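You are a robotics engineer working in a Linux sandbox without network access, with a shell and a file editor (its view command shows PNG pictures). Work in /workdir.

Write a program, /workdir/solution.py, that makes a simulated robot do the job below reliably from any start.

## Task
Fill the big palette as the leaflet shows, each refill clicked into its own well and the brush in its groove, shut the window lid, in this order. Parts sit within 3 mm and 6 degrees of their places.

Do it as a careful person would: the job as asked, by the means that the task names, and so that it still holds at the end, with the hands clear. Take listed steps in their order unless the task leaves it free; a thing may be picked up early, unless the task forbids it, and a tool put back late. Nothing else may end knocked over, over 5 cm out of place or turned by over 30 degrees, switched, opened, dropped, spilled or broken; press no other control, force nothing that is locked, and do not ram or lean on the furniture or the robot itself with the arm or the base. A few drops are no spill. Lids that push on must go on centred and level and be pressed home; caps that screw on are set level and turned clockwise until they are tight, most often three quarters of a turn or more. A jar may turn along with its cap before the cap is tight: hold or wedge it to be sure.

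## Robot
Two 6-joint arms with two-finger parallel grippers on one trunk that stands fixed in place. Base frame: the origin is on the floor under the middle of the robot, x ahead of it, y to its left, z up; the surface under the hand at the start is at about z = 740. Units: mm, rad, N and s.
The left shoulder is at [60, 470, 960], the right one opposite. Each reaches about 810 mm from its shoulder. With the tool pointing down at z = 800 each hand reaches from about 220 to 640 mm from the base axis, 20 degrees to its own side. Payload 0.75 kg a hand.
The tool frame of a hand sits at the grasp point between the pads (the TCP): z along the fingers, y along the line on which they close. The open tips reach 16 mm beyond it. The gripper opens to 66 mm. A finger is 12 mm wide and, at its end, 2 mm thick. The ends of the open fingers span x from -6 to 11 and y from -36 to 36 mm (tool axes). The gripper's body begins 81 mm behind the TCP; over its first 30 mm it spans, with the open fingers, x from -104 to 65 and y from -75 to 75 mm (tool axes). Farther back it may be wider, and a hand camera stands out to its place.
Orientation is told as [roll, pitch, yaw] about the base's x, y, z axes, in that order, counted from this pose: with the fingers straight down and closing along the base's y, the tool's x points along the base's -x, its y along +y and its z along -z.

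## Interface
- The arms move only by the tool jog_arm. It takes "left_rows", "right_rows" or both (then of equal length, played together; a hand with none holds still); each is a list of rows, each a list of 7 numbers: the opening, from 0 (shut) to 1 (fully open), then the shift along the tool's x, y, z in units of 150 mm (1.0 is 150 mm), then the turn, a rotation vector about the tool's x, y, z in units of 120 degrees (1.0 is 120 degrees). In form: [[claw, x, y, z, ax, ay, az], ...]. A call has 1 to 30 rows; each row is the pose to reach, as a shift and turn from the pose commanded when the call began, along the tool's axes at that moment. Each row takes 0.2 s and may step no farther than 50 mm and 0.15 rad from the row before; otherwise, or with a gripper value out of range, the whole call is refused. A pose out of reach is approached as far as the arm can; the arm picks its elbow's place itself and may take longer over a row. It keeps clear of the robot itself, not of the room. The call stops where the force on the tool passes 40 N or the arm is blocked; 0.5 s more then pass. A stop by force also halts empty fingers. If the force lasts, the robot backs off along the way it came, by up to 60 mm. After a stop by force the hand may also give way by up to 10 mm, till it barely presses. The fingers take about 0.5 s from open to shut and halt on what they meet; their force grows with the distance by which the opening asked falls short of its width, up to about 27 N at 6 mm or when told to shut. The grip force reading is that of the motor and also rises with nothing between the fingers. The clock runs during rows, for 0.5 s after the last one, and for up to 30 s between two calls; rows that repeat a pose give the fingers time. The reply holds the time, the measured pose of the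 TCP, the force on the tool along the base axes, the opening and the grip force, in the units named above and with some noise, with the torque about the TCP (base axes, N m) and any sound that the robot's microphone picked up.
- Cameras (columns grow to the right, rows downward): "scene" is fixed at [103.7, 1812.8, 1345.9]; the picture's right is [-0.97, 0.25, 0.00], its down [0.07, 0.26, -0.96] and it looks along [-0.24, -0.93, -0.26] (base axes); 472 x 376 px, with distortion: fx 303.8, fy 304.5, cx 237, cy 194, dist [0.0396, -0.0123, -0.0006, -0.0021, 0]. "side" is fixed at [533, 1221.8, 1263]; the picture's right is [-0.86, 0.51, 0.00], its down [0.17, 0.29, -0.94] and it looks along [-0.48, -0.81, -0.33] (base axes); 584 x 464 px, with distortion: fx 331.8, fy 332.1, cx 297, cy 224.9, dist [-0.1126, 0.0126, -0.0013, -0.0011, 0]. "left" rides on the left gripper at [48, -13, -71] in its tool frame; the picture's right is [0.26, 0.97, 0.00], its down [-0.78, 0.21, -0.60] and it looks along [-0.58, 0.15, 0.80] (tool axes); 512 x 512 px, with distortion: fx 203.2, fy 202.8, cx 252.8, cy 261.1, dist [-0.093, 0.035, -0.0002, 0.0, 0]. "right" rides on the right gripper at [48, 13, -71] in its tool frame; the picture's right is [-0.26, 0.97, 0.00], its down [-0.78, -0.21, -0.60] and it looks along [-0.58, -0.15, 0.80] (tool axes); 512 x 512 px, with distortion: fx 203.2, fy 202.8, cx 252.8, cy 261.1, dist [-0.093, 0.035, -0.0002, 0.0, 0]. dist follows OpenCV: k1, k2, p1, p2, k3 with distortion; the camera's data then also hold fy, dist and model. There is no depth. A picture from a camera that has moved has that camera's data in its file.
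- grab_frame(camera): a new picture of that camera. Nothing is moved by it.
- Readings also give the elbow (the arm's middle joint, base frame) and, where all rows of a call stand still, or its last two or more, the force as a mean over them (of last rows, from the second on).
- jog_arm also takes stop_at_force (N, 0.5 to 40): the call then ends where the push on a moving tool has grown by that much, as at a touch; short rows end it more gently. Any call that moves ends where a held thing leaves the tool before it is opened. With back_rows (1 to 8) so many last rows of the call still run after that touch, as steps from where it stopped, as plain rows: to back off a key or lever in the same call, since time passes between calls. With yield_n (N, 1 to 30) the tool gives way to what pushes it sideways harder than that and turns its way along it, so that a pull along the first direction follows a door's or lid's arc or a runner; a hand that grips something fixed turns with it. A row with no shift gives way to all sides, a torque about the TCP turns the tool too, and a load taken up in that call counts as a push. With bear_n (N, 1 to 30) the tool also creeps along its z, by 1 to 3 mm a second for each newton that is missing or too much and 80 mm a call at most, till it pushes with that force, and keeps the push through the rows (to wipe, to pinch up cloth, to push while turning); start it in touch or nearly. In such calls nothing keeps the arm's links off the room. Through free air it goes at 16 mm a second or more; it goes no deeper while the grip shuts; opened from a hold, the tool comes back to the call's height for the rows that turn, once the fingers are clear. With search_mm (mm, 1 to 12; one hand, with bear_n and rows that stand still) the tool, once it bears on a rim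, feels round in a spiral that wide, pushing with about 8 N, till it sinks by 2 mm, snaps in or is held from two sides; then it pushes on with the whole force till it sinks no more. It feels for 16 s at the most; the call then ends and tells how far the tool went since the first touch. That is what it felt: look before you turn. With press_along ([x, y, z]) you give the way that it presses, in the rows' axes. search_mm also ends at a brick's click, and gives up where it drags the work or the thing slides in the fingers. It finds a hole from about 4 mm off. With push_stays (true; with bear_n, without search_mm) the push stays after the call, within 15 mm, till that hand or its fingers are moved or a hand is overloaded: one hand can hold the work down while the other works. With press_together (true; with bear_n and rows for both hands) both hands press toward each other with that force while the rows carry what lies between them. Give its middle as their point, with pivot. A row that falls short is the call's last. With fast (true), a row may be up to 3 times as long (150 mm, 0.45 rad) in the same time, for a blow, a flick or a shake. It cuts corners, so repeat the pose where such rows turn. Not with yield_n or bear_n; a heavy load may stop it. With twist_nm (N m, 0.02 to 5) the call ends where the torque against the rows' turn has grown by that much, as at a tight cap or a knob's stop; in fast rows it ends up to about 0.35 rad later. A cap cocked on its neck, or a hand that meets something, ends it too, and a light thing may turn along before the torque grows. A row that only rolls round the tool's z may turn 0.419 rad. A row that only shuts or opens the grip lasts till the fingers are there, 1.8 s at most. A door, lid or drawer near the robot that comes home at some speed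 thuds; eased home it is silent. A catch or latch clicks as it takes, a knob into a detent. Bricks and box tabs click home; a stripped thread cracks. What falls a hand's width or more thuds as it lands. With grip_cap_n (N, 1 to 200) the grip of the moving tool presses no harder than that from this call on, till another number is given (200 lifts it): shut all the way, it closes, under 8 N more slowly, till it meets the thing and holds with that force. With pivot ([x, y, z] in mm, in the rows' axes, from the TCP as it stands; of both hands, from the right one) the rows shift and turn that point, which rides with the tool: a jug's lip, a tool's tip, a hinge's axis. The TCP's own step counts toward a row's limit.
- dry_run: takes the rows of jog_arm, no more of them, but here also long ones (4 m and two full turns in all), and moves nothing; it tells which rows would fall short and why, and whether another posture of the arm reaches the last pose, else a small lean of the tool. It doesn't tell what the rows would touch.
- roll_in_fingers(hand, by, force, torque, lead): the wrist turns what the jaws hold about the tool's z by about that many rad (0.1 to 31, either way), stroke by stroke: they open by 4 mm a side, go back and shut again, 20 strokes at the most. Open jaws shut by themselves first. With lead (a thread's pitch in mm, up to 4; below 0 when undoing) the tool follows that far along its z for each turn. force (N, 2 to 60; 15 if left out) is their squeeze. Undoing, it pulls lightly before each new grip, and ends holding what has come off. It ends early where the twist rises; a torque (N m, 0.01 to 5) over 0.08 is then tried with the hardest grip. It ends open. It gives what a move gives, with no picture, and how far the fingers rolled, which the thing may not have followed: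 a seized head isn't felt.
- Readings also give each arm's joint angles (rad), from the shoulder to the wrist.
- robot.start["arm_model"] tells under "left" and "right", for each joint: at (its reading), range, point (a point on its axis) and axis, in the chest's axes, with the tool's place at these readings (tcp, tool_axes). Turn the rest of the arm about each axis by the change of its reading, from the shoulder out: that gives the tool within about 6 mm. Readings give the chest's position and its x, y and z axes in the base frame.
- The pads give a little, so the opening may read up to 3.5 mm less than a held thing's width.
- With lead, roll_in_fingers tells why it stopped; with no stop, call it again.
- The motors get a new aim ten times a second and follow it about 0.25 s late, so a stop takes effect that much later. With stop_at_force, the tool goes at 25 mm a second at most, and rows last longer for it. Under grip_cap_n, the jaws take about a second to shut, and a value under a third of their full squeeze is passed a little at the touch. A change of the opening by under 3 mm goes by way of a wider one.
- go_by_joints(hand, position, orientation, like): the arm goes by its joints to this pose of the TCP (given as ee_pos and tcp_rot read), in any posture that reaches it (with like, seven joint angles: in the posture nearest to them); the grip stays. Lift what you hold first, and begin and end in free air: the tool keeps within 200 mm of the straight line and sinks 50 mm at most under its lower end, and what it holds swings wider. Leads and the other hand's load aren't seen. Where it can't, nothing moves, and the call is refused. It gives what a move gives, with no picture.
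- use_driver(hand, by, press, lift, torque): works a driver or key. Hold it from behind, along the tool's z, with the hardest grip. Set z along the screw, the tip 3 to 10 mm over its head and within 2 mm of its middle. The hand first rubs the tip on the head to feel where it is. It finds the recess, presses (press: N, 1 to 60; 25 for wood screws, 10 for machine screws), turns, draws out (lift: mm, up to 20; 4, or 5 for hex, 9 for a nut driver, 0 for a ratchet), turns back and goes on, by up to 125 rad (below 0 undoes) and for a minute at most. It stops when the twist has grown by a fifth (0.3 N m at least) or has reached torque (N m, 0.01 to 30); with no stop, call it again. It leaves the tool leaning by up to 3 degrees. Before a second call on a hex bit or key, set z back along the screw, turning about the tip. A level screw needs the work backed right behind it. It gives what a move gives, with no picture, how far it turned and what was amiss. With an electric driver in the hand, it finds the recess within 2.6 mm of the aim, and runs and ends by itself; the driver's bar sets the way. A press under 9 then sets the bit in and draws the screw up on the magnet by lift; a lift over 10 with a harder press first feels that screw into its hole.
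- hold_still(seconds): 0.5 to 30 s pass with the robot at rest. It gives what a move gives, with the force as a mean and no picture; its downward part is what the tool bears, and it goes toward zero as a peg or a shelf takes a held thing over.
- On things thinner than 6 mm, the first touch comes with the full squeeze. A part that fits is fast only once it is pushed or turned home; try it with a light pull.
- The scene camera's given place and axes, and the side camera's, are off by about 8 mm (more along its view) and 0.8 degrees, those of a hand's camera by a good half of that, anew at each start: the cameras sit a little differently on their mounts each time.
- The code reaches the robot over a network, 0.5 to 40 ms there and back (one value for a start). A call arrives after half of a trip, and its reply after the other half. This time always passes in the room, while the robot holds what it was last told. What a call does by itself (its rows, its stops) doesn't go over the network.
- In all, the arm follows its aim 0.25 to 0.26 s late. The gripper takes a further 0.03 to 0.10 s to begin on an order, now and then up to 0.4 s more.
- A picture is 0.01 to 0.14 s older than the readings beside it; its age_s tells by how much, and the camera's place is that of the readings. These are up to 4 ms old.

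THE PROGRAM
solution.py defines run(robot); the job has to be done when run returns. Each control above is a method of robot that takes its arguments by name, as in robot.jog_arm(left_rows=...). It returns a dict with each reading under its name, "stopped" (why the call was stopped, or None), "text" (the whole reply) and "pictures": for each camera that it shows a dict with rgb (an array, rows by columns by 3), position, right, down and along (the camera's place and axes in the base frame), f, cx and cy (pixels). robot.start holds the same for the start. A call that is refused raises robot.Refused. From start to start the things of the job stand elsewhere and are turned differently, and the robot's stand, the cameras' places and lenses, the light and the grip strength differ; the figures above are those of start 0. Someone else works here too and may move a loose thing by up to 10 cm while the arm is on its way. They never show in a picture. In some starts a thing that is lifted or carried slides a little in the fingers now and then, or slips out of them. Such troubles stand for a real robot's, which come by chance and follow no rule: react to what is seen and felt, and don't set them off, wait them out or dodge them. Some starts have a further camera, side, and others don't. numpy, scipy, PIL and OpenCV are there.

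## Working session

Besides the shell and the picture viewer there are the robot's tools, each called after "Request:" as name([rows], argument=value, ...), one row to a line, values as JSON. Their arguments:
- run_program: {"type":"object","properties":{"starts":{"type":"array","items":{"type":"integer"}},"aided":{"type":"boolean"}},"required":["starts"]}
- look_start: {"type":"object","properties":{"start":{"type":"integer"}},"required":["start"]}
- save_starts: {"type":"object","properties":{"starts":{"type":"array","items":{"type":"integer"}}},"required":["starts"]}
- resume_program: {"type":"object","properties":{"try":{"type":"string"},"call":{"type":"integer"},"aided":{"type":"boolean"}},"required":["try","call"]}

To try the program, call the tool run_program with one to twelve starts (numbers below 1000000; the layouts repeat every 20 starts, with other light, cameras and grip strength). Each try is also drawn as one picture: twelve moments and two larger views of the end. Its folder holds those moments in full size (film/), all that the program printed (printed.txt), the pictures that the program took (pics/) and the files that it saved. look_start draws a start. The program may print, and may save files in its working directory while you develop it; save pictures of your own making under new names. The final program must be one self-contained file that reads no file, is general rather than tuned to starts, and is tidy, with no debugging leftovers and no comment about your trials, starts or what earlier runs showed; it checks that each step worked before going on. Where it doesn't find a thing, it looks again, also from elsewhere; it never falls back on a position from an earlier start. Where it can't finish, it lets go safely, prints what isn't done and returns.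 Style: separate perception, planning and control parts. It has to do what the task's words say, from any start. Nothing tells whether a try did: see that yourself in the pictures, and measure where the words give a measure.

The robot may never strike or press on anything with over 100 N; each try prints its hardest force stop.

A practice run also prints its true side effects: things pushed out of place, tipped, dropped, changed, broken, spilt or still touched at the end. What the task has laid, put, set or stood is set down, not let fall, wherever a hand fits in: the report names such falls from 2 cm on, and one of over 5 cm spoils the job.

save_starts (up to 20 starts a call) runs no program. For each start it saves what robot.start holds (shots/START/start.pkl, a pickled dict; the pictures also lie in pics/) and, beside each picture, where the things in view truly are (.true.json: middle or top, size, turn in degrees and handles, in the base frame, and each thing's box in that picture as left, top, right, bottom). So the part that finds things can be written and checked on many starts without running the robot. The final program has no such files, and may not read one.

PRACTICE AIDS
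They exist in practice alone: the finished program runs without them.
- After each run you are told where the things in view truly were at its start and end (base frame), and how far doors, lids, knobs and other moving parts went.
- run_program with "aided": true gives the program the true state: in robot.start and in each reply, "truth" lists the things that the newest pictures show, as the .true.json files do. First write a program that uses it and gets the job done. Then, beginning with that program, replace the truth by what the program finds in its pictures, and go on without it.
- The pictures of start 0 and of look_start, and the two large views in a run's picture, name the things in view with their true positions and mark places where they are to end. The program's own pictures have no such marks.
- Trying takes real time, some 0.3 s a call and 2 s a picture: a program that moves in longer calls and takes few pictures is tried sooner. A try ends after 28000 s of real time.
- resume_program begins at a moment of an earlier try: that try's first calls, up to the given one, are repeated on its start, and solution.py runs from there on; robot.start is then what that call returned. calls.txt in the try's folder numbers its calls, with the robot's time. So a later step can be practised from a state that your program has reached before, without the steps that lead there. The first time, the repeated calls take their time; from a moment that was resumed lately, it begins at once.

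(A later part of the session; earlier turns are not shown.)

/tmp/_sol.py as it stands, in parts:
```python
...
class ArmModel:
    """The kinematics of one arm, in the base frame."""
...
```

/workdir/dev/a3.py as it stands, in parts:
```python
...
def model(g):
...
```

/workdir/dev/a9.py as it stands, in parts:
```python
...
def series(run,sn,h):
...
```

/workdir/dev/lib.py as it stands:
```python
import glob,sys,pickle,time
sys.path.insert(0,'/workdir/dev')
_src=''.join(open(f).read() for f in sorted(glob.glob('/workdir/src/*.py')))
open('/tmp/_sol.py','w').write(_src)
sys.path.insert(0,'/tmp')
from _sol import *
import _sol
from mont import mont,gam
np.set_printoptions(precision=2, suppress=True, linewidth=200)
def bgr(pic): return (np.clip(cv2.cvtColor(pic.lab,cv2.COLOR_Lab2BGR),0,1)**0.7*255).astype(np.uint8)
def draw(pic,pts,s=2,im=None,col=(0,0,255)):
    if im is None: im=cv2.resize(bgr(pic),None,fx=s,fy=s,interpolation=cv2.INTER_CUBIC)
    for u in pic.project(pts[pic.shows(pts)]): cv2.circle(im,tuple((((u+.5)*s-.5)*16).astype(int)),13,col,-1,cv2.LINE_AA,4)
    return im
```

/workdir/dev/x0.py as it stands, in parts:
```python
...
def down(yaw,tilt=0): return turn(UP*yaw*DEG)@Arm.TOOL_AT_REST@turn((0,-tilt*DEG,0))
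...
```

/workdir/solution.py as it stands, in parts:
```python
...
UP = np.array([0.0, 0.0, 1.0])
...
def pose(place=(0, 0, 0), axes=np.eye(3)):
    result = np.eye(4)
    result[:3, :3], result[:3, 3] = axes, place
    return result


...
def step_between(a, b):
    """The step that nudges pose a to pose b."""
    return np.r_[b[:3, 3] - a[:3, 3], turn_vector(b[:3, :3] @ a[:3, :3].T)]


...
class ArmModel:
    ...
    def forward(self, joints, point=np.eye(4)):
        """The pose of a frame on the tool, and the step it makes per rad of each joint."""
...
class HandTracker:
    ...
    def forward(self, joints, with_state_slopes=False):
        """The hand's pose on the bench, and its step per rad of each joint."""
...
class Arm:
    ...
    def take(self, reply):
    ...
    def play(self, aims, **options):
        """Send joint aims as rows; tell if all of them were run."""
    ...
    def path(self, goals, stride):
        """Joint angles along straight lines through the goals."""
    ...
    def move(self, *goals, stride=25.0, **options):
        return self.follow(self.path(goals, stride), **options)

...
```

```bash
cd /workdir; cat > dev/x2.py <<'E'
def run(robot):
    R=Arm(robot,'right')
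    P=np.array([305.,-60,0])
    R.move(pose(P+(0,-100,60),down(90)))
    def pr(t): print(t,' '.join('%5.1f'%x for x in (R.joints-R.aim)*1e3),'|',' '.join('%5.1f'%x for x in step_between(R.model.forward(R.aim)[0],R.model.forward(R.joints)[0])/U),'F',R.force)
    pr('arrive')
    for i in range(10): R.play([R.aim]);pr('zero1')
    for i in range(3): R.take(robot.hold_still(seconds=1));pr('hold ')
    for i in range(4): R.play([R.aim]*6);pr('zero6')
    for i in range(4): R.play([R.aim],fast=True);pr('fast ')
    for i in range(3): R.play([R.aim]*2,stop_at_force=30);pr('stopf')
    for j in (1,2):
      for s in (1,-1):
        for i in range(7): R.play([R.aim+np.eye(6)[j]*s*0.006]);pr('j%d%+d'%(j,s))
    m=robot.start['arm_model']['right'];print(np.round(R.model.limits,2).tolist(),R.model.points.round().tolist())
E
cat src/*.py dev/x0.py dev/x2.py > solution.py
```

```text
(no output)
```

Request:
run_program(starts=[0], aided=true)

```text
start 0: the program ran to its end; ended at 50 s after 53 calls; force stops 0; side effects: none; picture: runs/010_start0/film.png
truly, at the start (base frame, mm): pink eye brush middle [375.0, -330.0, 761.0], turned 0.0 degrees; pearl highlighter refill middle [375.0, 172.0, 759.0], turned -90.0 degrees; gold highlighter refill middle [285.0, 105.0, 759.0], turned -90.0 degrees; copper highlighter refill middle [465.0, 172.0, 759.0], turned -90.0 degrees; rose highlighter refill middle [465.0, 105.0, 759.0], turned -90.0 degrees; lilac highlighter refill middle [285.0, 172.0, 759.0], turned -90.0 degrees; bronze highlighter refill middle [375.0, 105.0, 759.0], turned -90.0 degrees; ivory eyeshadow refill middle [375.0, -272.0, 759.0], turned 90.0 degrees; peach eyeshadow refill middle [409.0, -212.0, 759.0], turned 90.0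 degrees; cherry eyeshadow refill middle [443.0, -272.0, 759.0], turned 90.0 degrees; plum eyeshadow refill middle [273.0, -212.0, 759.0], turned 90.0 degrees; navy eyeshadow refill middle [307.0, -272.0, 759.0], turned 90.0 degrees; moss eyeshadow refill middle [477.0, -212.0, 759.0], turned 90.0 degrees; charcoal eyeshadow refill middle [341.0, -212.0, 759.0], turned 90.0 degrees; window lid middle [445.0, -60.0, 750.0], turned to 180.0 degrees (shut 0.0, open 180.0); big refill palette middle [307.0, -60.0, 754.0], turned -90.0 degrees
truly, at the end (base frame, mm): pink eye brush middle [375.0, -330.0, 761.0], turned 0.0 degrees; pearl highlighter refill middle [375.0, 172.0, 759.0], turned -90.0 degrees; gold highlighter refill middle [285.0, 105.0, 759.0], turned -90.0 degrees; copper highlighter refill middle [465.0, 172.0, 759.0], turned -90.0 degrees; rose highlighter refill middle [465.0, 105.0, 759.0], turned -90.0 degrees; lilac highlighter refill middle [285.0, 172.0, 759.0], turned -90.0 degrees; bronze highlighter refill middle [375.0, 105.0, 759.0], turned -90.0 degrees; ivory eyeshadow refill middle [375.0, -272.0, 759.0], turned 90.0 degrees; peach eyeshadow refill middle [409.0, -212.0, 759.0], turned 90.0 degrees; cherry eyeshadow refill middle [443.0, -272.0, 759.0], turned 90.0 degrees; plum eyeshadow refill middle [273.0, -212.0, 759.0], turned 90.0 degrees; moss eyeshadow refill middle [477.0, -212.0, 759.0], turned 90.0 degrees; charcoal eyeshadow refill middle [341.0, -212.0, 759.0], turned 90.0 degrees; window lid middle [445.0, -60.0, 750.0], turned to 180.0 degrees (shut 0.0, open 180.0); big refill palette middle [307.0, -60.0, 754.0], turned -90.0 degrees; beige work board middle [375.0, -60.0, 750.0], turned -90.0 degrees
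truly, parts that move: window lid turns from 0 (shut) to 180 (open) degrees: 180 at the start, 180 to 180 on the way, 180 at the end
4.5  1.9]
j1+1  -2.5  -3.7  -2.5 -12.9  -0.5   6.3 |   3.4  -0.6   2.0  -0.0  -0.7  -0.0 F [-3.4 -2.6  2.4]
j1+1  -2.9  -5.8  -2.7 -11.8  -2.1   5.2 |   3.8   0.0   2.9   0.2  -0.8  -0.0 F [-2.  -1.8  2.9]
j1-1  -2.7   0.1  -2.4 -12.9   2.0   6.2 |   2.8  -1.5   0.5  -0.3  -0.5  -0.0 F [-3.1 -3.4  1.2]
j1-1  -3.0   6.1  -2.3 -12.4   4.8   5.6 |   1.9  -2.6  -1.8  -0.7  -0.1  -0.0 F [-0.8 -2.5 -1.7]
j1-1  -3.1  12.2  -3.0 -11.3   1.0   4.8 |   1.9  -2.4  -4.1  -0.8  -0.0  -0.0 F [ 4.5  5.7 -4. ]
j1-1  -2.8  16.6  -1.7 -11.7  -1.5   6.2 |   1.5  -2.9  -6.2  -0.9   0.1  -0.1 F [ 4.1  5.4 -4.5]
j1-1  -3.0  18.8  -0.6 -11.7   1.2   6.0 |   0.8  -3.9  -7.3  -1.2   0.3  -0.1 F [ 2.6  1.2 -5.7]
j1-1  -2.7  22.2  -1.4 -13.6   3.3   7.5 |   0.6  -4.5  -8.5  -1.5   0.4  -0.1 F [ 1.9  1.7 -5.8]
j1-1  -3.7  18.0  -2.9 -11.8   3.5   4.1 |   1.4  -3.6  -6.5  -1.2   0.2  -0.0 F [ 4.   3.5 -5.1]
j2+1  -2.8  17.6  -4.9 -12.2  -3.0   6.4 |   2.4  -1.7  -5.9  -0.8  -0.1  -0.1 F [ 5.6  6.  -3.9]
j2+1  -3.9  15.7  -7.4 -10.7   5.3   4.3 |   2.4  -2.2  -4.5  -0.9   0.1  -0.1 F [ 2.8  3.3 -3.5]
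j2+1  -2.8  15.0  -4.7 -12.3  -1.1   6.5 |   2.4  -1.8  -4.8  -0.7  -0.1  -0.1 F [ 5.3  6.9 -3.6]
j2+1  -3.5  14.0  -8.3 -11.1   5.8   4.2 |   2.6  -1.8  -3.6  -0.8   0.0  -0.0 F [ 2.2  3.4 -4.2]
j2+1  -2.9  14.0  -6.7 -12.5   1.3   5.8 |   2.7  -1.5  -3.9  -0.7  -0.1  -0.0 F [ 5.4  6.2 -3.7]
j2+1  -3.5  13.8  -8.7 -11.8   1.6   5.9 |   3.3  -1.0  -3.4  -0.6  -0.2  -0.1 F [ 4.4  5.9 -3.7]
j2+1  -3.4  13.6  -7.5 -12.4  -1.8   4.5 |   3.4  -0.9  -3.6  -0.5  -0.3   0.0 F [ 3.6  4.5 -3.3]
j2-1  -3.3  13.8  -2.6 -10.5   3.9   5.5 |   1.3  -3.1  -4.7  -1.0   0.2  -0.1 F [ 0.7  0.4 -3.6]
j2-1  -4.1  12.5  -0.7 -10.2   5.7   4.4 |   0.9  -4.0  -4.6  -1.1   0.3  -0.1 F [-0.5 -1.2 -4.6]
j2-1  -2.7  13.4   1.9 -13.3   5.0   8.6 |   0.3  -4.8  -5.6  -1.3   0.2  -0.2 F [-1.4 -2.  -3.5]
j2-1  -2.6  13.1   4.1 -13.2  -2.2   8.5 |   0.6  -4.2  -6.0  -1.0   0.1  -0.1 F [-0.9  0.2 -2.2]
j2-1  -2.8  12.7   5.3 -12.0  -1.4   9.4 |   0.2  -4.6  -6.2  -1.1   0.2  -0.3 F [ 0.5 -1.2 -3.2]
j2-1  -2.3  13.1   1.0 -14.6   3.1  11.3 |   0.8  -4.1  -5.4  -1.2   0.1  -0.3 F [ 2.1  1.5 -3.1]
j2-1  -2.8  11.9   4.5 -12.9   0.2   9.7 |   0.4  -4.6  -5.8  -1.1   0.1  -0.3 F [-1.  -2.9 -1.8]
[[-3.05, 3.05], [-1.82, 1.22], [0.03, 3.11], [-3.05, 3.05], [-1.83, 2.2], [-3.05, 3.05]] [[60.0, -470.0, 912.0], [60.0, -470.0, 960.0], [131.0, -436.0, 1255.0], [312.0, -352.0, 1241.0], [402.0, -310.0, 1234.0], [400.0, -310.0, 1129.0]]
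```

```bash
cd /workdir; head -31 runs/010_start0/printed.txt
```

```text
arrive  -5.1  -5.6   5.2 -10.4   3.2   8.7 |   1.7  -3.8   1.0  -0.4  -0.3  -0.4 F [-3.9 -7.1  2.2]
zero1  -5.0  -5.4   4.8 -10.4   3.4   8.8 |   1.7  -3.7   1.0  -0.4  -0.3  -0.4 F [-4.4 -7.1  2.4]
zero1  -5.0  -5.0   4.2 -10.4   3.6   8.8 |   1.8  -3.6   1.0  -0.4  -0.3  -0.4 F [-4.8 -5.5  2. ]
zero1  -4.9  -4.5   3.3 -10.4   4.0   8.9 |   1.9  -3.4   1.0  -0.4  -0.3  -0.4 F [-4.6 -4.8  2.4]
zero1  -4.8  -4.5   2.8 -10.4   4.4   9.0 |   1.9  -3.3   1.1  -0.4  -0.3  -0.4 F [-4.9 -5.9  1.7]
zero1  -4.2  -4.6   3.0 -10.4   4.4   9.6 |   1.7  -3.2   1.1  -0.4  -0.3  -0.4 F [-3.9 -4.3  1.1]
zero1  -4.4  -4.8   3.4  -9.6   3.4   8.9 |   1.7  -3.1   1.1  -0.4  -0.3  -0.4 F [-3.3 -5.2  3.1]
zero1  -4.4  -4.4   2.8  -9.6   3.7   8.9 |   1.8  -3.0   1.1  -0.4  -0.3  -0.4 F [-3.3 -4.   1.7]
zero1  -4.3  -4.2   2.4  -9.6   3.8   9.0 |   1.8  -2.9   1.1  -0.4  -0.3  -0.4 F [-3.2 -4.8  1.5]
zero1  -4.3  -3.9   1.8  -9.6   4.1   9.0 |   1.9  -2.8   1.1  -0.4  -0.3  -0.4 F [-3.2 -4.2  1.8]
zero1  -3.4  -4.5   2.5 -11.6   2.9  12.2 |   1.9  -2.7   1.2  -0.4  -0.4  -0.5 F [-2.7 -4.3  2. ]
hold   -4.0  -4.2   1.6 -11.6   3.4   9.6 |   2.2  -2.7   1.3  -0.4  -0.4  -0.4 F [-2.5 -3.4  2. ]
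hold   -3.6  -3.8   0.9 -11.6   3.7   9.9 |   2.2  -2.5   1.3  -0.4  -0.4  -0.4 F [-2.1 -4.1  2.9]
hold   -3.7  -3.5   0.3 -11.6   4.0   9.9 |   2.3  -2.4   1.3  -0.4  -0.4  -0.4 F [-2.3 -4.4  2.3]
zero6  -3.5  -3.1   0.0 -11.6   3.8  10.0 |   2.3  -2.3   1.2  -0.4  -0.4  -0.4 F [-1.7 -3.9  1.6]
zero6  -3.4  -2.9  -0.3 -11.6   4.0  10.2 |   2.3  -2.2   1.2  -0.4  -0.4  -0.4 F [-2.3 -2.6  2.3]
zero6  -4.6  -2.6  -0.3 -10.0   2.1   8.0 |   2.7  -2.1   1.1  -0.2  -0.4  -0.4 F [-2.2 -2.9  2. ]
zero6  -4.5  -2.4  -0.6 -10.0   2.3   8.1 |   2.7  -2.0   1.1  -0.2  -0.4  -0.4 F [-1.8 -2.2  0.8]
fast   -4.3  -2.0  -0.9 -10.1   2.1   8.3 |   2.7  -1.9   1.0  -0.2  -0.4  -0.4 F [-0.8 -2.2  1.5]
fast   -4.3  -2.0  -0.9 -10.1   2.1   8.3 |   2.7  -1.9   1.0  -0.2  -0.4  -0.4 F [-2.  -2.1  1.9]
fast   -4.3  -2.0  -0.9 -10.1   2.1   8.3 |   2.7  -1.9   1.0  -0.2  -0.4  -0.4 F [-0.9 -1.7  1.4]
fast   -4.2  -1.8  -1.3 -10.0   2.3   8.4 |   2.7  -1.8   1.0  -0.2  -0.4  -0.4 F [-1.1 -2.8  0.5]
stopf  -4.2  -1.8  -1.3 -10.0   2.3   8.4 |   2.7  -1.8   1.0  -0.2  -0.4  -0.4 F [-0.6 -2.4  0.6]
stopf  -4.2  -1.8  -1.3 -10.0   2.3   8.4 |   2.7  -1.8   1.0  -0.2  -0.4  -0.4 F [-1.3 -1.7  1.7]
stopf  -4.0  -1.4  -1.5 -10.0   2.2   8.6 |   2.7  -1.7   0.9  -0.2  -0.4  -0.4 F [-1.1 -1.2  1.4]
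j1+1  -3.6  -8.3  -0.5 -10.0  -3.0   9.0 |   3.5  -0.4   3.4   0.3  -0.8  -0.4 F [0.4 0.4 2.2]
j1+1  -3.1  -2.7  -0.9 -10.9   3.0   8.1 |   2.4  -1.7   1.3  -0.3  -0.4  -0.2 F [-2.8 -6.5  1.1]
j1+1  -3.4  -5.0  -2.1 -10.2  -0.2   7.3 |   3.3  -0.6   2.5   0.1  -0.6  -0.2 F [-2.6 -3.1  2.3]
j1+1  -3.0  -3.7  -1.0 -14.7  -7.6  10.7 |   4.2  -0.2   1.7   0.2  -0.9  -0.2 F [-2.3 -1.8  3.5]
j1+1  -2.9  -1.7  -1.7 -14.4  -0.7   5.8 |   3.3  -1.2   1.1  -0.2  -0.6   0.0 F [-3.  -4.5  1.9]
j1+1  -2.5  -3.7  -2.5 -12.9  -0.5   6.3 |   3.4  -0.6   2.0  -0.0  -0.7  -0.0 F [-3.4 -2.6  2.4]
```

```bash
cd /workdir; cat > dev/b3.py <<'E'
from a9 import *
np.set_printoptions(precision=1)
D=[series(r,0,h) for r in ('007_start0','008_start0','009_start0') for h in ('left','right')]
D=[d for d in D if len(d)>10]
def ev(mode,q0=.5,R=3.,show=False):
    E=[[] for _ in range(6)];W=[]
    for o in D:
        g0=o[0][6]*0+280
        w=np.zeros((6,4));w[:,1]=(0,5,0,0,1.5,0);w[:,2]=(3.5,10.5,6,4,3.5,4);w[:,3]=(0,2,0,0,0,0)
        P=np.array([np.diag(np.array(s)**2.) for s in zip((2,4,4,4,3,4),(.5,2,2,1,1,1),(1.5,3,3,2,2,2),(.5,1,1,.5,.5,.5))])
        dr=np.zeros(6)
        for q,aim,aims,q1,z,F,g in o:
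            if z<14: continue
            prev=np.vstack([aim,aims]);d=np.diff(prev,axis=0)
            h=np.zeros(6)
            for x in d: h=np.clip(h+x/0.002,-1,1)
            lag=(q1-aims[-1])*1e3;ld=(g[1]-280)/100
            for j in range(6):
                if abs((q1-q)[j])<0.005 or abs(h[j])<1 or np.sign((q1-q)[j])!=h[j]: continue
                if mode==0:
                    e=lag[j]-(dr[j]-h[j]*Arm.FRICTION[j]*1e3);dr[j]+=.4*e
                else:
                    f=np.array([1,ld,-h[j],-h[j]*ld]);P[j][0,0]+=q0**2
                    e=lag[j]-f@w[j];S=f@P[j]@f+R**2+(e*e/4 if abs(e)>8 else 0);K=P[j]@f/S;w[j]+=K*e;P[j]-=np.outer(K,f@P[j])
                E[j].append(e)
        if show: print(len(o),w.T.round(1).tolist())
    print(mode,q0,[len(e) for e in E],np.array([np.median(np.abs(e))*1.48 for e in E]),np.array([np.percentile(np.abs(e),90) for e in E]))
ev(0);ev(1,0);ev(1,.5,show=True);ev(1,1.5)
E
python dev/b3.py
```

```text
Traceback (most recent call last):
  File "/workdir/dev/b3.py", line 3, in <module>
    D=[series(r,0,h) for r in ('007_start0','008_start0','009_start0') for h in ('left','right')]
       ~~~~~~^^^^^^^
  File "/workdir/dev/a9.py", line 7, in series
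    for l in pickle.load(open(f'runs/{run}/log.pkl','rb')):
                         ~~~~^^^^^^^^^^^^^^^^^^^^^^^^^^^^
FileNotFoundError: [Errno 2] No such file or directory: 'runs/007_start0/log.pkl'
```

```bash
cd /workdir; ls runs/*/log.pkl; sed -i "s/('007_start0','008_start0','009_start0')/('008_start0','009_start0')/" dev/b3.py; python dev/b3.py
```

```text
runs/003_start0/log.pkl
runs/004_start0/log.pkl
runs/005_start0/log.pkl
runs/005_start13/log.pkl
runs/005_start17/log.pkl
runs/005_start7/log.pkl
runs/006_start0/log.pkl
runs/008_start0/log.pkl
runs/009_start0/log.pkl
0 0.5 [20, 43, 38, 26, 45, 27] [ 3.7 11.2  8.4  7.4  7.8  5.4] [ 4.8 17.1 14.3 12.4 12.5  8.6]
1 0 [20, 43, 38, 26, 45, 27] [2.3 6.4 8.3 4.7 5.3 5.4] [ 5.3  7.3 11.7  9.5  8.7  8.9]
127 [[-1.0, -5.2, -1.3, 0.1, -1.0, -1.0], [0.2, 6.0, -1.6, -0.9, 2.2, 0.7], [3.7, 8.8, 6.1, 1.5, 0.6, 4.4], [0.2, 2.5, -0.3, -0.2, -0.4, 0.1]]
124 [[0.0, -6.2, -1.9, -6.6, 2.7, 4.9], [-0.1, 9.8, -4.8, -1.4, 3.6, -0.3], [3.0, 9.5, 4.4, 3.2, 0.9, 4.2], [0.1, 2.4, 0.2, -0.1, -0.0, 0.2]]
1 0.5 [20, 43, 38, 26, 45, 27] [2.3 6.3 7.9 4.7 5.4 5.3] [ 5.3  7.2 11.6  9.4  8.   9. ]
1 1.5 [20, 43, 38, 26, 45, 27] [2.8 6.1 7.1 5.1 5.7 5.5] [ 5.8  6.9 10.9  9.6  7.8  9.1]
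```

```bash
cd /workdir; cat > dev/b4.py <<'E'
from a9 import *
np.set_printoptions(precision=1)
h='left'
st=pickle.load(open(f'shots/0/start.pkl','rb'));M=ArmModel(st,h)
o=series('009_start0',0,h)
T=[l[3][h+'_ft_torque'] for l in pickle.load(open(f'runs/009_start0/log.pkl','rb')) if l[0]=='call' and l[1]=='jog_arm' and h+'_rows' in l[2]]
X=[];Y=[]
for (q,aim,aims,q1,z,F,g),t in zip(o,T):
    J=M.forward(q1)[1];tau=J.T@np.r_[F,np.array(t)*1e3]
    X.append((q1-aims[-1])*1e3);Y.append(tau/Arm.STIFFNESS*1e3)
X=np.array(X);Y=np.array(Y)
for j in range(6):
    A=np.c_[X[:,j],np.ones(len(X)),[x[6][1]-400 for x in o]];c=np.linalg.lstsq(A,Y[:,j],rcond=None)[0];print(j,c.round(3).tolist(),'res',np.std(Y[:,j]-A@c).round(1),np.median(np.abs(Y[:,j]-A@c)).round(1))
for i in range(1,40):
    q,aim,aims,q1,z,F,g=o[i]
    print('%3.0f %2d'%(z,len(aims)),' '.join('%5.0f'%x for x in np.clip((q1-q)*1e3,-99,99)[[1,2,4]]),'|',' '.join('%5.1f'%x for x in X[i][[1,2,4]]),'|',' '.join('%5.1f'%x for x in Y[i][[1,2,4]]))
E
python dev/b4.py
```

```text
0 [1.378, -0.554, 0.016] res 6.8 4.9
1 [0.665, 2.125, -0.052] res 6.6 4.6
2 [0.743, -2.505, 0.054] res 8.8 5.6
3 [0.961, -4.408, 0.062] res 13.6 11.4
4 [1.656, -5.639, 0.028] res 33.8 24.3
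5 [0.388, 0.097, -0.012] res 6.3 4.9
 76 15   -31    99   -99 |  19.6 -13.2   7.4 |  -2.1 -15.6 -67.0
 45  5    99   -99    99 |  18.4 -41.2  28.1 |   7.8  19.4 108.6
  8  5   -99    99   -99 |  31.1 -31.2  19.0 |  -0.8 -16.1 -71.1
  5  2     4     3   -13 |  -0.5 -18.6  10.8 |  -2.4   5.6  30.1
  2  2     1     9   -10 |  14.5 -26.3  13.3 |  -2.2  -9.8 -38.0
  0  2     2     2   -17 |  -6.9 -12.5   4.3 |  -6.5  -4.2  -1.0
 -1  2     1     1    -0 | -13.2 -17.0  -5.7 | -16.6 -13.9 -18.5
 20  3   -41     0    65 |  22.5  -5.1   6.8 |   8.3   3.0 -10.3
 26  9   -99    99   -99 |  13.1  -6.6   0.1 |   1.6 -12.3 -50.3
 12  2    32    -0   -32 | -13.4   7.6  -2.0 |  -2.4   5.2  28.0
  3  2    23    -2   -18 | -12.6  10.6  -5.3 |   0.2   9.7  40.1
  3  2     1    -1   -14 |   2.6  -3.1  -3.8 |  -0.7  -9.4 -32.6
  3  2     1    -3    16 |   3.2  -4.5   0.4 |   1.1  -3.7 -19.0
  3  2    -0     1    -3 |   1.5  -1.2   5.1 |   2.2   4.3  13.4
  3  2    -0    -0     0 |   1.8  -2.2   7.6 |   3.2   4.8  12.4
  3  2    -1     2   -10 |   0.6  -0.1  -1.6 |   1.6  -2.3 -11.4
  3  2    -0     0     8 |   1.6  -1.6  -2.0 |   1.4  -0.0  -5.5
  3  2    -0    -0    -1 |   1.8  -2.2   6.7 |   3.9   5.6  15.1
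  3  2     1    -0    -6 |   2.4  -2.3   0.9 |   0.2  -5.2 -18.1
  3  2    -0    -0     4 |   2.0  -2.6   5.1 |   0.7   2.5   6.8
 20  2   -35    -6    61 |  10.2  12.0  -3.9 |   9.7   6.3  -0.3
 18  9    99   -99    99 |  -5.4   5.2   1.3 |   3.1  15.3  58.0
 14  2     7     6   -33 | -11.7  -0.6  -3.5 |  -7.2  -5.1  -2.1
  4  2    19     1    -8 |  -4.7   3.7  -0.1 |  -0.7  11.3  49.8
  5  2     0    -3     4 |  19.0  -0.6   1.6 |   5.8  -0.1 -14.5
  5  2    -0    -1     1 |  19.6   1.8  -1.9 |  10.5   8.7   9.6
  6  2    -1    -1     7 |  20.2   1.1   4.2 |   9.9   7.1   3.9
  7  2    -1    -3    -4 |  20.0  -1.1   2.5 |   6.6  -3.4 -30.2
  7  2    -1     0     7 |   7.8   2.5  -2.7 |   3.2   1.0  -3.9
  9  2     0    -9     5 |   8.8  -6.4  11.0 |   5.8  11.0  33.0
  9  2    -0    -0    -5 |   8.3 -12.5  12.0 |   0.1  -6.0 -25.2
  5  2    -1    22   -38 |  10.6 -10.4   3.4 |  -4.8 -15.2 -51.1
  4  2    -2     7     3 |   5.4  -5.0  -4.6 |  -0.5  -8.3 -36.8
  4  2     1    -1     3 |  -6.7   2.6  -0.6 |   2.8  11.4  40.7
  4  2     1    -1    -2 |  -9.6  -5.1  -0.5 |  -6.6  -3.7   1.8
  4  2     1    -1     3 |   2.8  -5.4   7.5 |   0.5  -0.7  -1.9
  4  2    -1     2    -0 |   1.7  -3.7   7.2 |   3.2   5.5  13.9
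 21  4   -31    -9    42 |  20.2  -0.3   4.9 |   9.3   4.6  -6.4
 22  1    -0    -2    -0 |  20.0  -2.7   4.8 |   8.2   2.4 -12.2
```

```bash
cd /workdir; cat > dev/x2.py <<'E'
def run(robot):
    R=Arm(robot,'right');R.FRICTION=R.FRICTION*0
    d=np.array([.5,.866,0]);sh=np.array([60.,-470,0]);out=[]
    def go(r,z,stride=25):
        q0=R.joints;g=pose(sh+d*r+UP*z,down(90));q=R.path([g],500)[-1]
        n=int(np.ceil(np.linalg.norm(R.tracker.forward(R.aim)[0][:3,3]-g[:3,3])/stride))
        R.play(list(np.linspace(R.aim,q,n+1)[1:])+[q])
        raw=np.array(R.reply['right_joint angles'])[ArmModel.JOINTS]
        out.append((r,z,q0,R.joints,R.aim,raw,R.force,R.reply['right_ft_torque']))
        print(r,z,' '.join('%5.0f'%x for x in np.clip((R.joints-q0)*1e3,-99,99)[[1,2,4]]),'|',' '.join('%5.1f'%x for x in (R.joints-R.aim)*1e3),'|',' '.join('%5.1f'%x for x in ((R.joints-raw)*1e3)[[1,2,4]]),'F',np.array([R.force@d,R.force[2]]))
    go(300,120);go(300,60)
    for r in list(range(340,581,40))+list(range(540,299,-40)): go(r,60)
    for r in (400,530):
        for z in (60,80,60,40,60,64,68,64,60,56): go(r,z,25 if z==60 else 5)
    pickle.dump(out,open('log.pkl','wb'))
E
cat src/*.py dev/x0.py dev/x2.py > solution.py
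```

```text
(no output)
```

Request:
run_program(starts=[0], aided=true)

```text
start 0: the program ran to its end; ended at 44 s after 36 calls; force stops 0; side effects: none; picture: runs/011_start0/film.png
truly, at the start (base frame, mm): pink eye brush middle [375.0, -330.0, 761.0], turned 0.0 degrees; pearl highlighter refill middle [375.0, 172.0, 759.0], turned -90.0 degrees; gold highlighter refill middle [285.0, 105.0, 759.0], turned -90.0 degrees; copper highlighter refill middle [465.0, 172.0, 759.0], turned -90.0 degrees; rose highlighter refill middle [465.0, 105.0, 759.0], turned -90.0 degrees; lilac highlighter refill middle [285.0, 172.0, 759.0], turned -90.0 degrees; bronze highlighter refill middle [375.0, 105.0, 759.0], turned -90.0 degrees; ivory eyeshadow refill middle [375.0, -272.0, 759.0], turned 90.0 degrees; peach eyeshadow refill middle [409.0, -212.0, 759.0], turned 90.0 degrees; cherry eyeshadow refill middle [443.0, -272.0, 759.0], turned 90.0 degrees; plum eyeshadow refill middle [273.0, -212.0, 759.0], turned 90.0 degrees; navy eyeshadow refill middle [307.0, -272.0, 759.0], turned 90.0 degrees; moss eyeshadow refill middle [477.0, -212.0, 759.0], turned 90.0 degrees; charcoal eyeshadow refill middle [341.0, -212.0, 759.0], turned 90.0 degrees; window lid middle [445.0, -60.0, 750.0], turned to 180.0 degrees (shut 0.0, open 180.0); big refill palette middle [307.0, -60.0, 754.0], turned -90.0 degrees
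truly, at the end (base frame, mm): pink eye brush middle [375.0, -330.0, 761.0], turned 0.0 degrees; pearl highlighter refill middle [375.0, 172.0, 759.0], turned -90.0 degrees; gold highlighter refill middle [285.0, 105.0, 759.0], turned -90.0 degrees; copper highlighter refill middle [465.0, 172.0, 759.0], turned -90.0 degrees; rose highlighter refill middle [465.0, 105.0, 759.0], turned -90.0 degrees; lilac highlighter refill middle [285.0, 172.0, 759.0], turned -90.0 degrees; bronze highlighter refill middle [375.0, 105.0, 759.0], turned -90.0 degrees; ivory eyeshadow refill middle [375.0, -272.0, 759.0], turned 90.0 degrees; peach eyeshadow refill middle [409.0, -212.0, 759.0], turned 90.0 degrees; cherry eyeshadow refill middle [443.0, -272.0, 759.0], turned 90.0 degrees; plum eyeshadow refill middle [273.0, -212.0, 759.0], turned 90.0 degrees; moss eyeshadow refill middle [477.0, -212.0, 759.0], turned 90.0 degrees; charcoal eyeshadow refill middle [341.0, -212.0, 759.0], turned 90.0 degrees; window lid middle [445.0, -60.0, 750.0], turned to 180.0 degrees (shut 0.0, open 180.0); big refill palette middle [307.0, -60.0, 754.0], turned -90.0 degrees; beige work board middle [375.0, -60.0, 750.0], turned -90.0 degrees
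truly, parts that move: window lid turns from 0 (shut) to 180 (open) degrees: 180 at the start, 180 to 180 on the way, 180 at the end
9   -89 |  -1.5 -202.1 356.1 -16.2 -136.4   7.3 |   0.4  -0.9  -0.7 F [10.3 -3.1]
460 60   -99    99   -76 |  -1.8 -186.6 312.3 -17.4 -111.6   8.6 |   1.5  -1.0   1.7 F [ 9.6 -3.5]
420 60   -99    99   -60 |  -2.8 -190.4 287.7 -15.6 -86.7   9.2 |   0.7   0.1   0.0 F [ 8.  -3.3]
380 60   -99    99   -48 |   1.6 -187.6 258.4 -17.9 -62.0  17.7 |  -0.3  -0.5   1.9 F [ 8.3 -3.3]
340 60   -37    47   -12 |  -0.2 -123.3 141.5 -16.7 -11.2  13.2 |  -1.0  -0.6   2.8 F [ 7.4 -3.1]
300 60    -2     2    -1 |  -1.4 -23.8 -10.8 -16.0  40.7  11.5 |  -0.6  -0.9   1.8 F [ 7.6 -3.3]
400 60    99   -99    99 |   3.1 -30.4   1.5 -18.4  31.0  17.6 |  -1.8   1.1   1.0 F [-8.1  1.2]
400 80   -16   -14    52 |   3.2  -7.4   5.1 -18.5  25.8  15.3 |   0.5   0.6   0.6 F [ 0.7 -6.7]
400 60    14     4   -50 |   1.2 -31.9  -8.8 -17.2  32.9  11.0 |   0.7  -0.2   1.8 F [0.7 3.2]
400 40    44    14   -58 |   1.7 -29.7  -8.3 -17.9  30.1  12.8 |   0.7   0.0  -1.3 F [0.6 3.8]
400 60   -18    -7    58 |   1.3  -6.1  -2.0 -17.1  32.5  11.3 |  -0.4  -0.4   1.4 F [ 1.  -6.1]
400 64    -7    -1     8 |   0.7  -5.5   0.5 -17.0  29.4  10.6 |  -0.9  -1.2   2.7 F [ 0.7 -5.5]
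400 68    -5    -6    11 |   0.8  -2.9  -2.2 -16.9  29.5  10.4 |  -0.2  -0.3   1.1 F [ 0.4 -5.4]
400 64    -0    -1    -9 |   1.5 -11.1  -6.2 -18.5  31.7  12.0 |   0.6  -0.9   1.0 F [ 1.6 -1.8]
400 60    -0     0   -10 |   1.3 -19.1  -9.0 -17.4  32.8  11.4 |   0.5  -0.4  -0.2 F [0.9 1.1]
400 56     2    -0   -14 |   1.0 -25.4 -12.3 -17.3  29.8  11.1 |  -0.6  -0.6   0.6 F [0.9 4.1]
530 60    99   -99    99 |   1.0 -83.7 120.6 -15.7 -31.3   6.6 |   0.3  -2.0   1.4 F [-11.6   0.3]
530 80     0    -9    13 |   1.3 -57.7 133.5 -16.9 -66.3   5.2 |   0.7  -1.3   0.3 F [-9.  -0.9]
530 60    20     3   -37 |   1.5 -63.3 114.7 -17.3 -55.8   7.0 |  -0.2   0.1  -0.1 F [1.7 2.8]
530 40    34    12   -45 |   0.5 -57.9 109.6 -15.7 -55.1   6.1 |   0.9  -2.4   2.2 F [1.2 3.7]
530 60    -5     4    37 |  -0.5 -34.3 129.8 -14.7 -64.0   4.5 |  -1.3   1.2  -1.2 F [ 2.3 -4.9]
530 64    -8    -0     8 |  -0.5 -37.0 133.7 -14.7 -65.1   4.3 |  -2.4   1.1  -2.0 F [ 1.3 -5.1]
530 68    -1   -10    14 |   0.8 -33.2 127.5 -17.1 -60.6   5.5 |   0.2  -0.3   0.9 F [ 1.3 -4.8]
530 64     1    -2    -4 |  -0.4 -37.9 121.4 -14.9 -55.6   3.3 |   0.7  -2.2   0.6 F [-1.8 -2. ]
530 60    -1     1   -12 |  -0.0 -44.5 118.7 -16.1 -58.4   5.2 |   0.5  -0.9   0.3 F [-0.2 -0.5]
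530 56    -1     1    -9 |   0.2 -50.5 116.2 -16.1 -58.0   5.5 |   0.0   0.4  -1.5 F [4.3 0.4]
```

```bash
cd /workdir; head -20 runs/011_start0/printed.txt
```

```text
300 120   -70    99   -99 |  -4.6  10.6  -0.1 -13.7  -8.8  14.9 |  -1.3  -0.7   0.0 F [ 7.4 -1.7]
300 60    99    56   -99 |  -2.6 -25.7 -18.2 -18.1  34.4  14.8 |  -0.6  -0.2   0.5 F [-0.1  3.9]
340 60    99   -99    47 |  -1.2 -19.3  -8.9 -18.6  28.4  16.0 |  -0.0   0.1   0.5 F [-7.5  1.5]
380 60    99   -99    55 |  -0.3 -15.6  -4.3 -18.4  21.1  16.0 |   0.7  -0.2  -0.1 F [-7.8  0.4]
420 60    99   -99    73 |  -1.4 -15.3  -3.3 -18.6  21.4  10.9 |  -0.2   0.2   0.1 F [-8.9  1.8]
460 60    99   -99    87 |  -0.7 -13.6  -6.1 -18.8  24.2  10.3 |  -0.5  -1.3   1.5 F [-10.1   1.5]
500 60    99   -99    99 |  -0.7 -12.5  -6.5 -18.0  25.8  10.3 |   0.0  -0.5   0.5 F [-12.    0.7]
540 60    36   -67    30 |  -0.5 -119.9 196.5 -17.8 -69.8   9.9 |   1.2  -0.1   0.9 F [-12.2   1.6]
580 60     0    -1     0 |  -0.4 -321.9 586.9 -17.8 -258.1  10.1 |   1.6  -1.0   0.3 F [-12.6   0.6]
540 60   -99    99   -99 |  -0.6 -228.6 423.6 -17.5 -173.9   9.6 |   0.5   0.0  -0.1 F [12.4 -2.8]
500 60   -99    99   -89 |  -1.5 -202.1 356.1 -16.2 -136.4   7.3 |   0.4  -0.9  -0.7 F [10.3 -3.1]
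460 60   -99    99   -76 |  -1.8 -186.6 312.3 -17.4 -111.6   8.6 |   1.5  -1.0   1.7 F [ 9.6 -3.5]
420 60   -99    99   -60 |  -2.8 -190.4 287.7 -15.6 -86.7   9.2 |   0.7   0.1   0.0 F [ 8.  -3.3]
380 60   -99    99   -48 |   1.6 -187.6 258.4 -17.9 -62.0  17.7 |  -0.3  -0.5   1.9 F [ 8.3 -3.3]
340 60   -37    47   -12 |  -0.2 -123.3 141.5 -16.7 -11.2  13.2 |  -1.0  -0.6   2.8 F [ 7.4 -3.1]
300 60    -2     2    -1 |  -1.4 -23.8 -10.8 -16.0  40.7  11.5 |  -0.6  -0.9   1.8 F [ 7.6 -3.3]
400 60    99   -99    99 |   3.1 -30.4   1.5 -18.4  31.0  17.6 |  -1.8   1.1   1.0 F [-8.1  1.2]
400 80   -16   -14    52 |   3.2  -7.4   5.1 -18.5  25.8  15.3 |   0.5   0.6   0.6 F [ 0.7 -6.7]
400 60    14     4   -50 |   1.2 -31.9  -8.8 -17.2  32.9  11.0 |   0.7  -0.2   1.8 F [0.7 3.2]
400 40    44    14   -58 |   1.7 -29.7  -8.3 -17.9  30.1  12.8 |   0.7   0.0  -1.3 F [0.6 3.8]
```

```bash
cd /workdir; cat > dev/b4.py <<'E'
from a9 import *
np.set_printoptions(precision=2)
st=pickle.load(open(f'shots/0/start.pkl','rb'))
for h in ('left','right'):
  M=ArmModel(st,h)
  o=series('009_start0',0,h)
  C=[l for l in pickle.load(open(f'runs/009_start0/log.pkl','rb')) if l[0]=='call' and l[1]=='jog_arm' and h+'_rows' in l[2]]
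  T=[l[3][h+'_ft_torque'] for l in C]
  if h=='left':
    for l in C[:3]: print([x for x in l[3]['text'].splitlines() if not x.startswith(('right_','left_','chest'))])
  for mode in (0,-100,-200,'ls'):
    X=[];Y=[];Z=[]
    for (q,aim,aims,q1,z,F,g),t in zip(o,T):
        if mode=='ls':
            J=M.forward(q1)[1];tau=J[:3].T@F
        else:
            J=M.forward(q1,pose((0,0,mode)))[1];tau=J.T@np.r_[F,np.array(t)*1e3]
        X.append((q1-aims[-1]));Y.append(tau/1e3);Z.append(z)
    Z=np.array(Z);ok=(Z[1:]>9)&(Z[:-1]>9)
    dX=np.diff(X,axis=0)[ok];dY=np.diff(Y,axis=0)[ok]
    print(h,mode,ok.sum(),'corr',np.array([np.corrcoef(dX[:,j],dY[:,j])[0,1] for j in range(6)]),'K',np.array([np.std(dY[:,j])/np.std(dX[:,j]) for j in range(6)]))
o=pickle.load(open('runs/011_start0/log.pkl','rb'))
for x in o[5:17]: print(x[0],x[5],x[7])
E
python dev/b4.py
```

```text
['t: 6.0', "left joints allow a turn about the tool's z of: [4.014, -1.92]"]
['t: 11.2', "left joints allow a turn about the tool's z of: [2.618, -3.491]"]
['t: 13.0', "left joints allow a turn about the tool's z of: [2.618, -3.316]"]
left 0 30 corr [0.63 0.59 0.16 0.08 0.32 0.49] K [ 99.98 102.86 342.38  29.15 322.3   13.46]
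left -100 30 corr [0.64 0.93 0.17 0.18 0.32 0.49] K [ 99.77 106.27 219.49  17.61 153.65  13.44]
left -200 30 corr [ 0.65  0.87  0.16  0.31 -0.28  0.49] K [ 99.64 156.64 109.84  12.34  23.17  13.42]
left ls 30 corr [ 0.68  0.54  0.16 -0.05  0.33  0.51] K [113.85 108.83 355.24  27.59 337.68   0.13]
right 0 43 corr [0.19 0.3  0.41 0.22 0.24 0.64] K [118.16 160.35 340.05  36.18 300.68  18.27]
right -100 43 corr [0.27 0.67 0.46 0.22 0.25 0.64] K [111.33 121.82 219.7   23.83 144.2   18.25]
right -200 43 corr [0.35 0.75 0.55 0.17 0.07 0.64] K [108.15 151.21 114.5   17.28  22.5   18.22]
right ls 43 corr [0.27 0.29 0.41 0.16 0.22 0.33] K [125.22 169.65 352.68  30.66 313.69   0.08]
460 [ 1.05  0.53  1.56 -0.02  1.06 -0.51] [0.07, -0.12, -0.07]
500 [ 1.05  0.65  1.34 -0.02  1.16 -0.51] [0.1, -0.15, -0.06]
540 [ 1.05  0.69  1.27 -0.02  1.19 -0.51] [0.04, -0.12, -0.05]
580 [ 1.05  0.69  1.27 -0.02  1.19 -0.51] [0.1, -0.13, -0.05]
540 [ 1.05  0.58  1.5  -0.02  1.09 -0.51] [-0.14, 0.05, 0.0]
500 [ 1.05  0.46  1.7  -0.02  1.   -0.51] [-0.12, 0.08, -0.01]
460 [ 1.05  0.35  1.88 -0.02  0.92 -0.51] [-0.13, 0.09, 0.04]
420 [ 1.05  0.24  2.05 -0.02  0.86 -0.51] [-0.12, 0.1, 0.02]
380 [ 1.05  0.14  2.2  -0.02  0.81 -0.5 ] [-0.11, 0.11, 0.02]
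340 [ 1.05  0.1   2.24 -0.02  0.8  -0.5 ] [-0.08, 0.08, -0.03]
300 [ 1.05  0.1   2.25 -0.02  0.8  -0.5 ] [-0.13, 0.11, -0.06]
400 [ 1.05  0.35  1.85 -0.02  0.94 -0.5 ] [0.1, -0.05, -0.05]
```

```bash
cd /workdir; sed -n 1,14p runs/011_start0/calls.txt | cut -c1-220; cat > dev/x2.py <<'E'
def run(robot):
    R=Arm(robot,'right');R.FRICTION=R.FRICTION*0;L=Arm(robot,'left')
    L.move(pose((330,330,200),down(0)))
    d=np.array([.5,.866,0]);sh=np.array([60.,-470,0]);out=[]
    def go(r,z,stride=25):
        q0=R.joints;g=pose(sh+d*r+UP*z,down(90));q=R.path([g],500)[-1]
        n=int(np.ceil(np.linalg.norm(R.tracker.forward(R.aim)[0][:3,3]-g[:3,3])/stride))
        R.play(list(np.linspace(R.aim,q,n+1)[1:])+[q])
        raw=np.array(R.reply['right_joint angles'])[ArmModel.JOINTS]
        out.append((r,z,q0,R.joints,R.aim,raw,R.force,R.reply['right_ft_torque']))
        print(r,z,' '.join('%4.0f'%x for x in np.clip((R.joints-q0)*1e3,-99,99)[[1,2,4]]),'|',' '.join('%4.0f'%x for x in (R.joints-R.aim)*1e3),'F',np.array([R.force@d,R.force[2]]).round(),[x for x in R.reply['text'].splitlines() if not x.startswith(('right','left','chest','t:'))] or '')
    go(400,120);go(400,60)
    for r in list(range(440,641,40))+list(range(600,359,-40)): go(r,60)
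    for i in range(3):
        for r,z in ((400,60),(400,40),(400,60),(540,60),(540,40),(540,60)): go(r,z)
    go(240,60);go(400,60)
    pickle.dump(out,open('log.pkl','wb'))
E
cat src/*.py dev/x0.py dev/x2.py > solution.py
```

```text
1 5.3 s jog_arm
2 6.5 s jog_arm
3 7.7 s jog_arm
4 8.8 s jog_arm
5 10.0 s jog_arm
6 11.2 s jog_arm
7 12.3 s jog_arm
8 13.1 s jog_arm
9 13.9 s jog_arm
10 15.0 s jog_arm
11 16.2 s jog_arm
12 17.4 s jog_arm
13 18.5 s jog_arm
14 19.7 s jog_arm
```

Request:
run_program(starts=[0], aided=true)

```text
start 0: the program crashed; ended at 14 s after 7 calls; force stops 0; side effects: none; picture: runs/012_start0/film.png
truly, at the start (base frame, mm): pink eye brush middle [375.0, -330.0, 761.0], turned 0.0 degrees; pearl highlighter refill middle [375.0, 172.0, 759.0], turned -90.0 degrees; gold highlighter refill middle [285.0, 105.0, 759.0], turned -90.0 degrees; copper highlighter refill middle [465.0, 172.0, 759.0], turned -90.0 degrees; rose highlighter refill middle [465.0, 105.0, 759.0], turned -90.0 degrees; lilac highlighter refill middle [285.0, 172.0, 759.0], turned -90.0 degrees; bronze highlighter refill middle [375.0, 105.0, 759.0], turned -90.0 degrees; ivory eyeshadow refill middle [375.0, -272.0, 759.0], turned 90.0 degrees; peach eyeshadow refill middle [409.0, -212.0, 759.0], turned 90.0 degrees; cherry eyeshadow refill middle [443.0, -272.0, 759.0], turned 90.0 degrees; plum eyeshadow refill middle [273.0, -212.0, 759.0], turned 90.0 degrees; navy eyeshadow refill middle [307.0, -272.0, 759.0], turned 90.0 degrees; moss eyeshadow refill middle [477.0, -212.0, 759.0], turned 90.0 degrees; charcoal eyeshadow refill middle [341.0, -212.0, 759.0], turned 90.0 degrees; window lid middle [445.0, -60.0, 750.0], turned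 to 180.0 degrees (shut 0.0, open 180.0); big refill palette middle [307.0, -60.0, 754.0], turned -90.0 degrees
truly, at the end (base frame, mm): pink eye brush middle [375.0, -330.0, 761.0], turned 0.0 degrees; pearl highlighter refill middle [375.0, 172.0, 759.0], turned -90.0 degrees; gold highlighter refill middle [285.0, 105.0, 759.0], turned -90.0 degrees; copper highlighter refill middle [465.0, 172.0, 759.0], turned -90.0 degrees; rose highlighter refill middle [465.0, 105.0, 759.0], turned -90.0 degrees; lilac highlighter refill middle [285.0, 172.0, 759.0], turned -90.0 degrees; bronze highlighter refill middle [375.0, 105.0, 759.0], turned -90.0 degrees; ivory eyeshadow refill middle [375.0, -272.0, 759.0], turned 90.0 degrees; peach eyeshadow refill middle [409.0, -212.0, 759.0], turned 90.0 degrees; cherry eyeshadow refill middle [443.0, -272.0, 759.0], turned 90.0 degrees; plum eyeshadow refill middle [273.0, -212.0, 759.0], turned 90.0 degrees; moss eyeshadow refill middle [477.0, -212.0, 759.0], turned 90.0 degrees; charcoal eyeshadow refill middle [341.0, -212.0, 759.0], turned 90.0 degrees; window lid middle [445.0, -60.0, 750.0], turned to 180.0 degrees (shut 0.0, open 180.0); big refill palette middle [307.0, -60.0, 754.0], turned -90.0 degrees; beige work board middle [375.0, -60.0, 750.0], turned -90.0 degrees
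truly, parts that move: window lid turns from 0 (shut) to 180 (open) degrees: 180 at the start, 180 to 180 on the way, 180 at the end
400 120   99   99  -99 |   -6   -6   -1  -10   -2   10 F [0. 3.] 
400 60   99   60  -99 |   -3   -5   -9  -18    4   10 F [1. 4.] 
440 60   99  -99   68 |   -3   -0    8  -17   -7    9 F [-10.   1.] 
480 60   99  -99   92 |   -2   -0    8  -16   -7    5 F [-11.   0.] 
520 60   99  -99   99 |   -1   -3   12  -18   -4    7 F [-12.   0.] 
560 60   99  -99   99 |   -1   -2   10  -17   -3    4 F [-16.   1.] 
Traceback (most recent call last):
  File "solution.py", line 759, in run
    for r in list(range(440,641,40))+list(range(600,359,-40)): go(r,60)
                                                               ~~^^^^^^
  File "solution.py", line 752, in go
    q0=R.joints;g=pose(sh+d*r+UP*z,down(90));q=R.path([g],500)[-1]
                                               ~~~~~~^^^^^^^^^
  File "solution.py", line 617, in path
    raise Trouble(f"the {self.side} arm does not reach there")
<run_path>.Trouble: the right arm does not reach there
```

```bash
cd /workdir; head -8 runs/012_start0/printed.txt
```

```text
400 120   99   99  -99 |   -6   -6   -1  -10   -2   10 F [0. 3.] 
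400 60   99   60  -99 |   -3   -5   -9  -18    4   10 F [1. 4.] 
440 60   99  -99   68 |   -3   -0    8  -17   -7    9 F [-10.   1.] 
480 60   99  -99   92 |   -2   -0    8  -16   -7    5 F [-11.   0.] 
520 60   99  -99   99 |   -1   -3   12  -18   -4    7 F [-12.   0.] 
560 60   99  -99   99 |   -1   -2   10  -17   -3    4 F [-16.   1.] 
Traceback (most recent call last):
```

```bash
cd /workdir; sed -i 's/range(440,641,40))+list(range(600,359,-40))/(480,560))+list(range(520,359,-80))/' dev/x2.py; sed -i 's/for i in range(3):/for i in range(2):/; s/(400,60),(400,40),(400,60),(540,60),(540,40),(540,60))/(400,60),(400,40),(400,36),(400,32),(400,60),(540,60),(540,40),(540,36),(540,32),(540,60))/' dev/x2.py
cat src/*.py dev/x0.py dev/x2.py > solution.py
```

```text
(no output)
```

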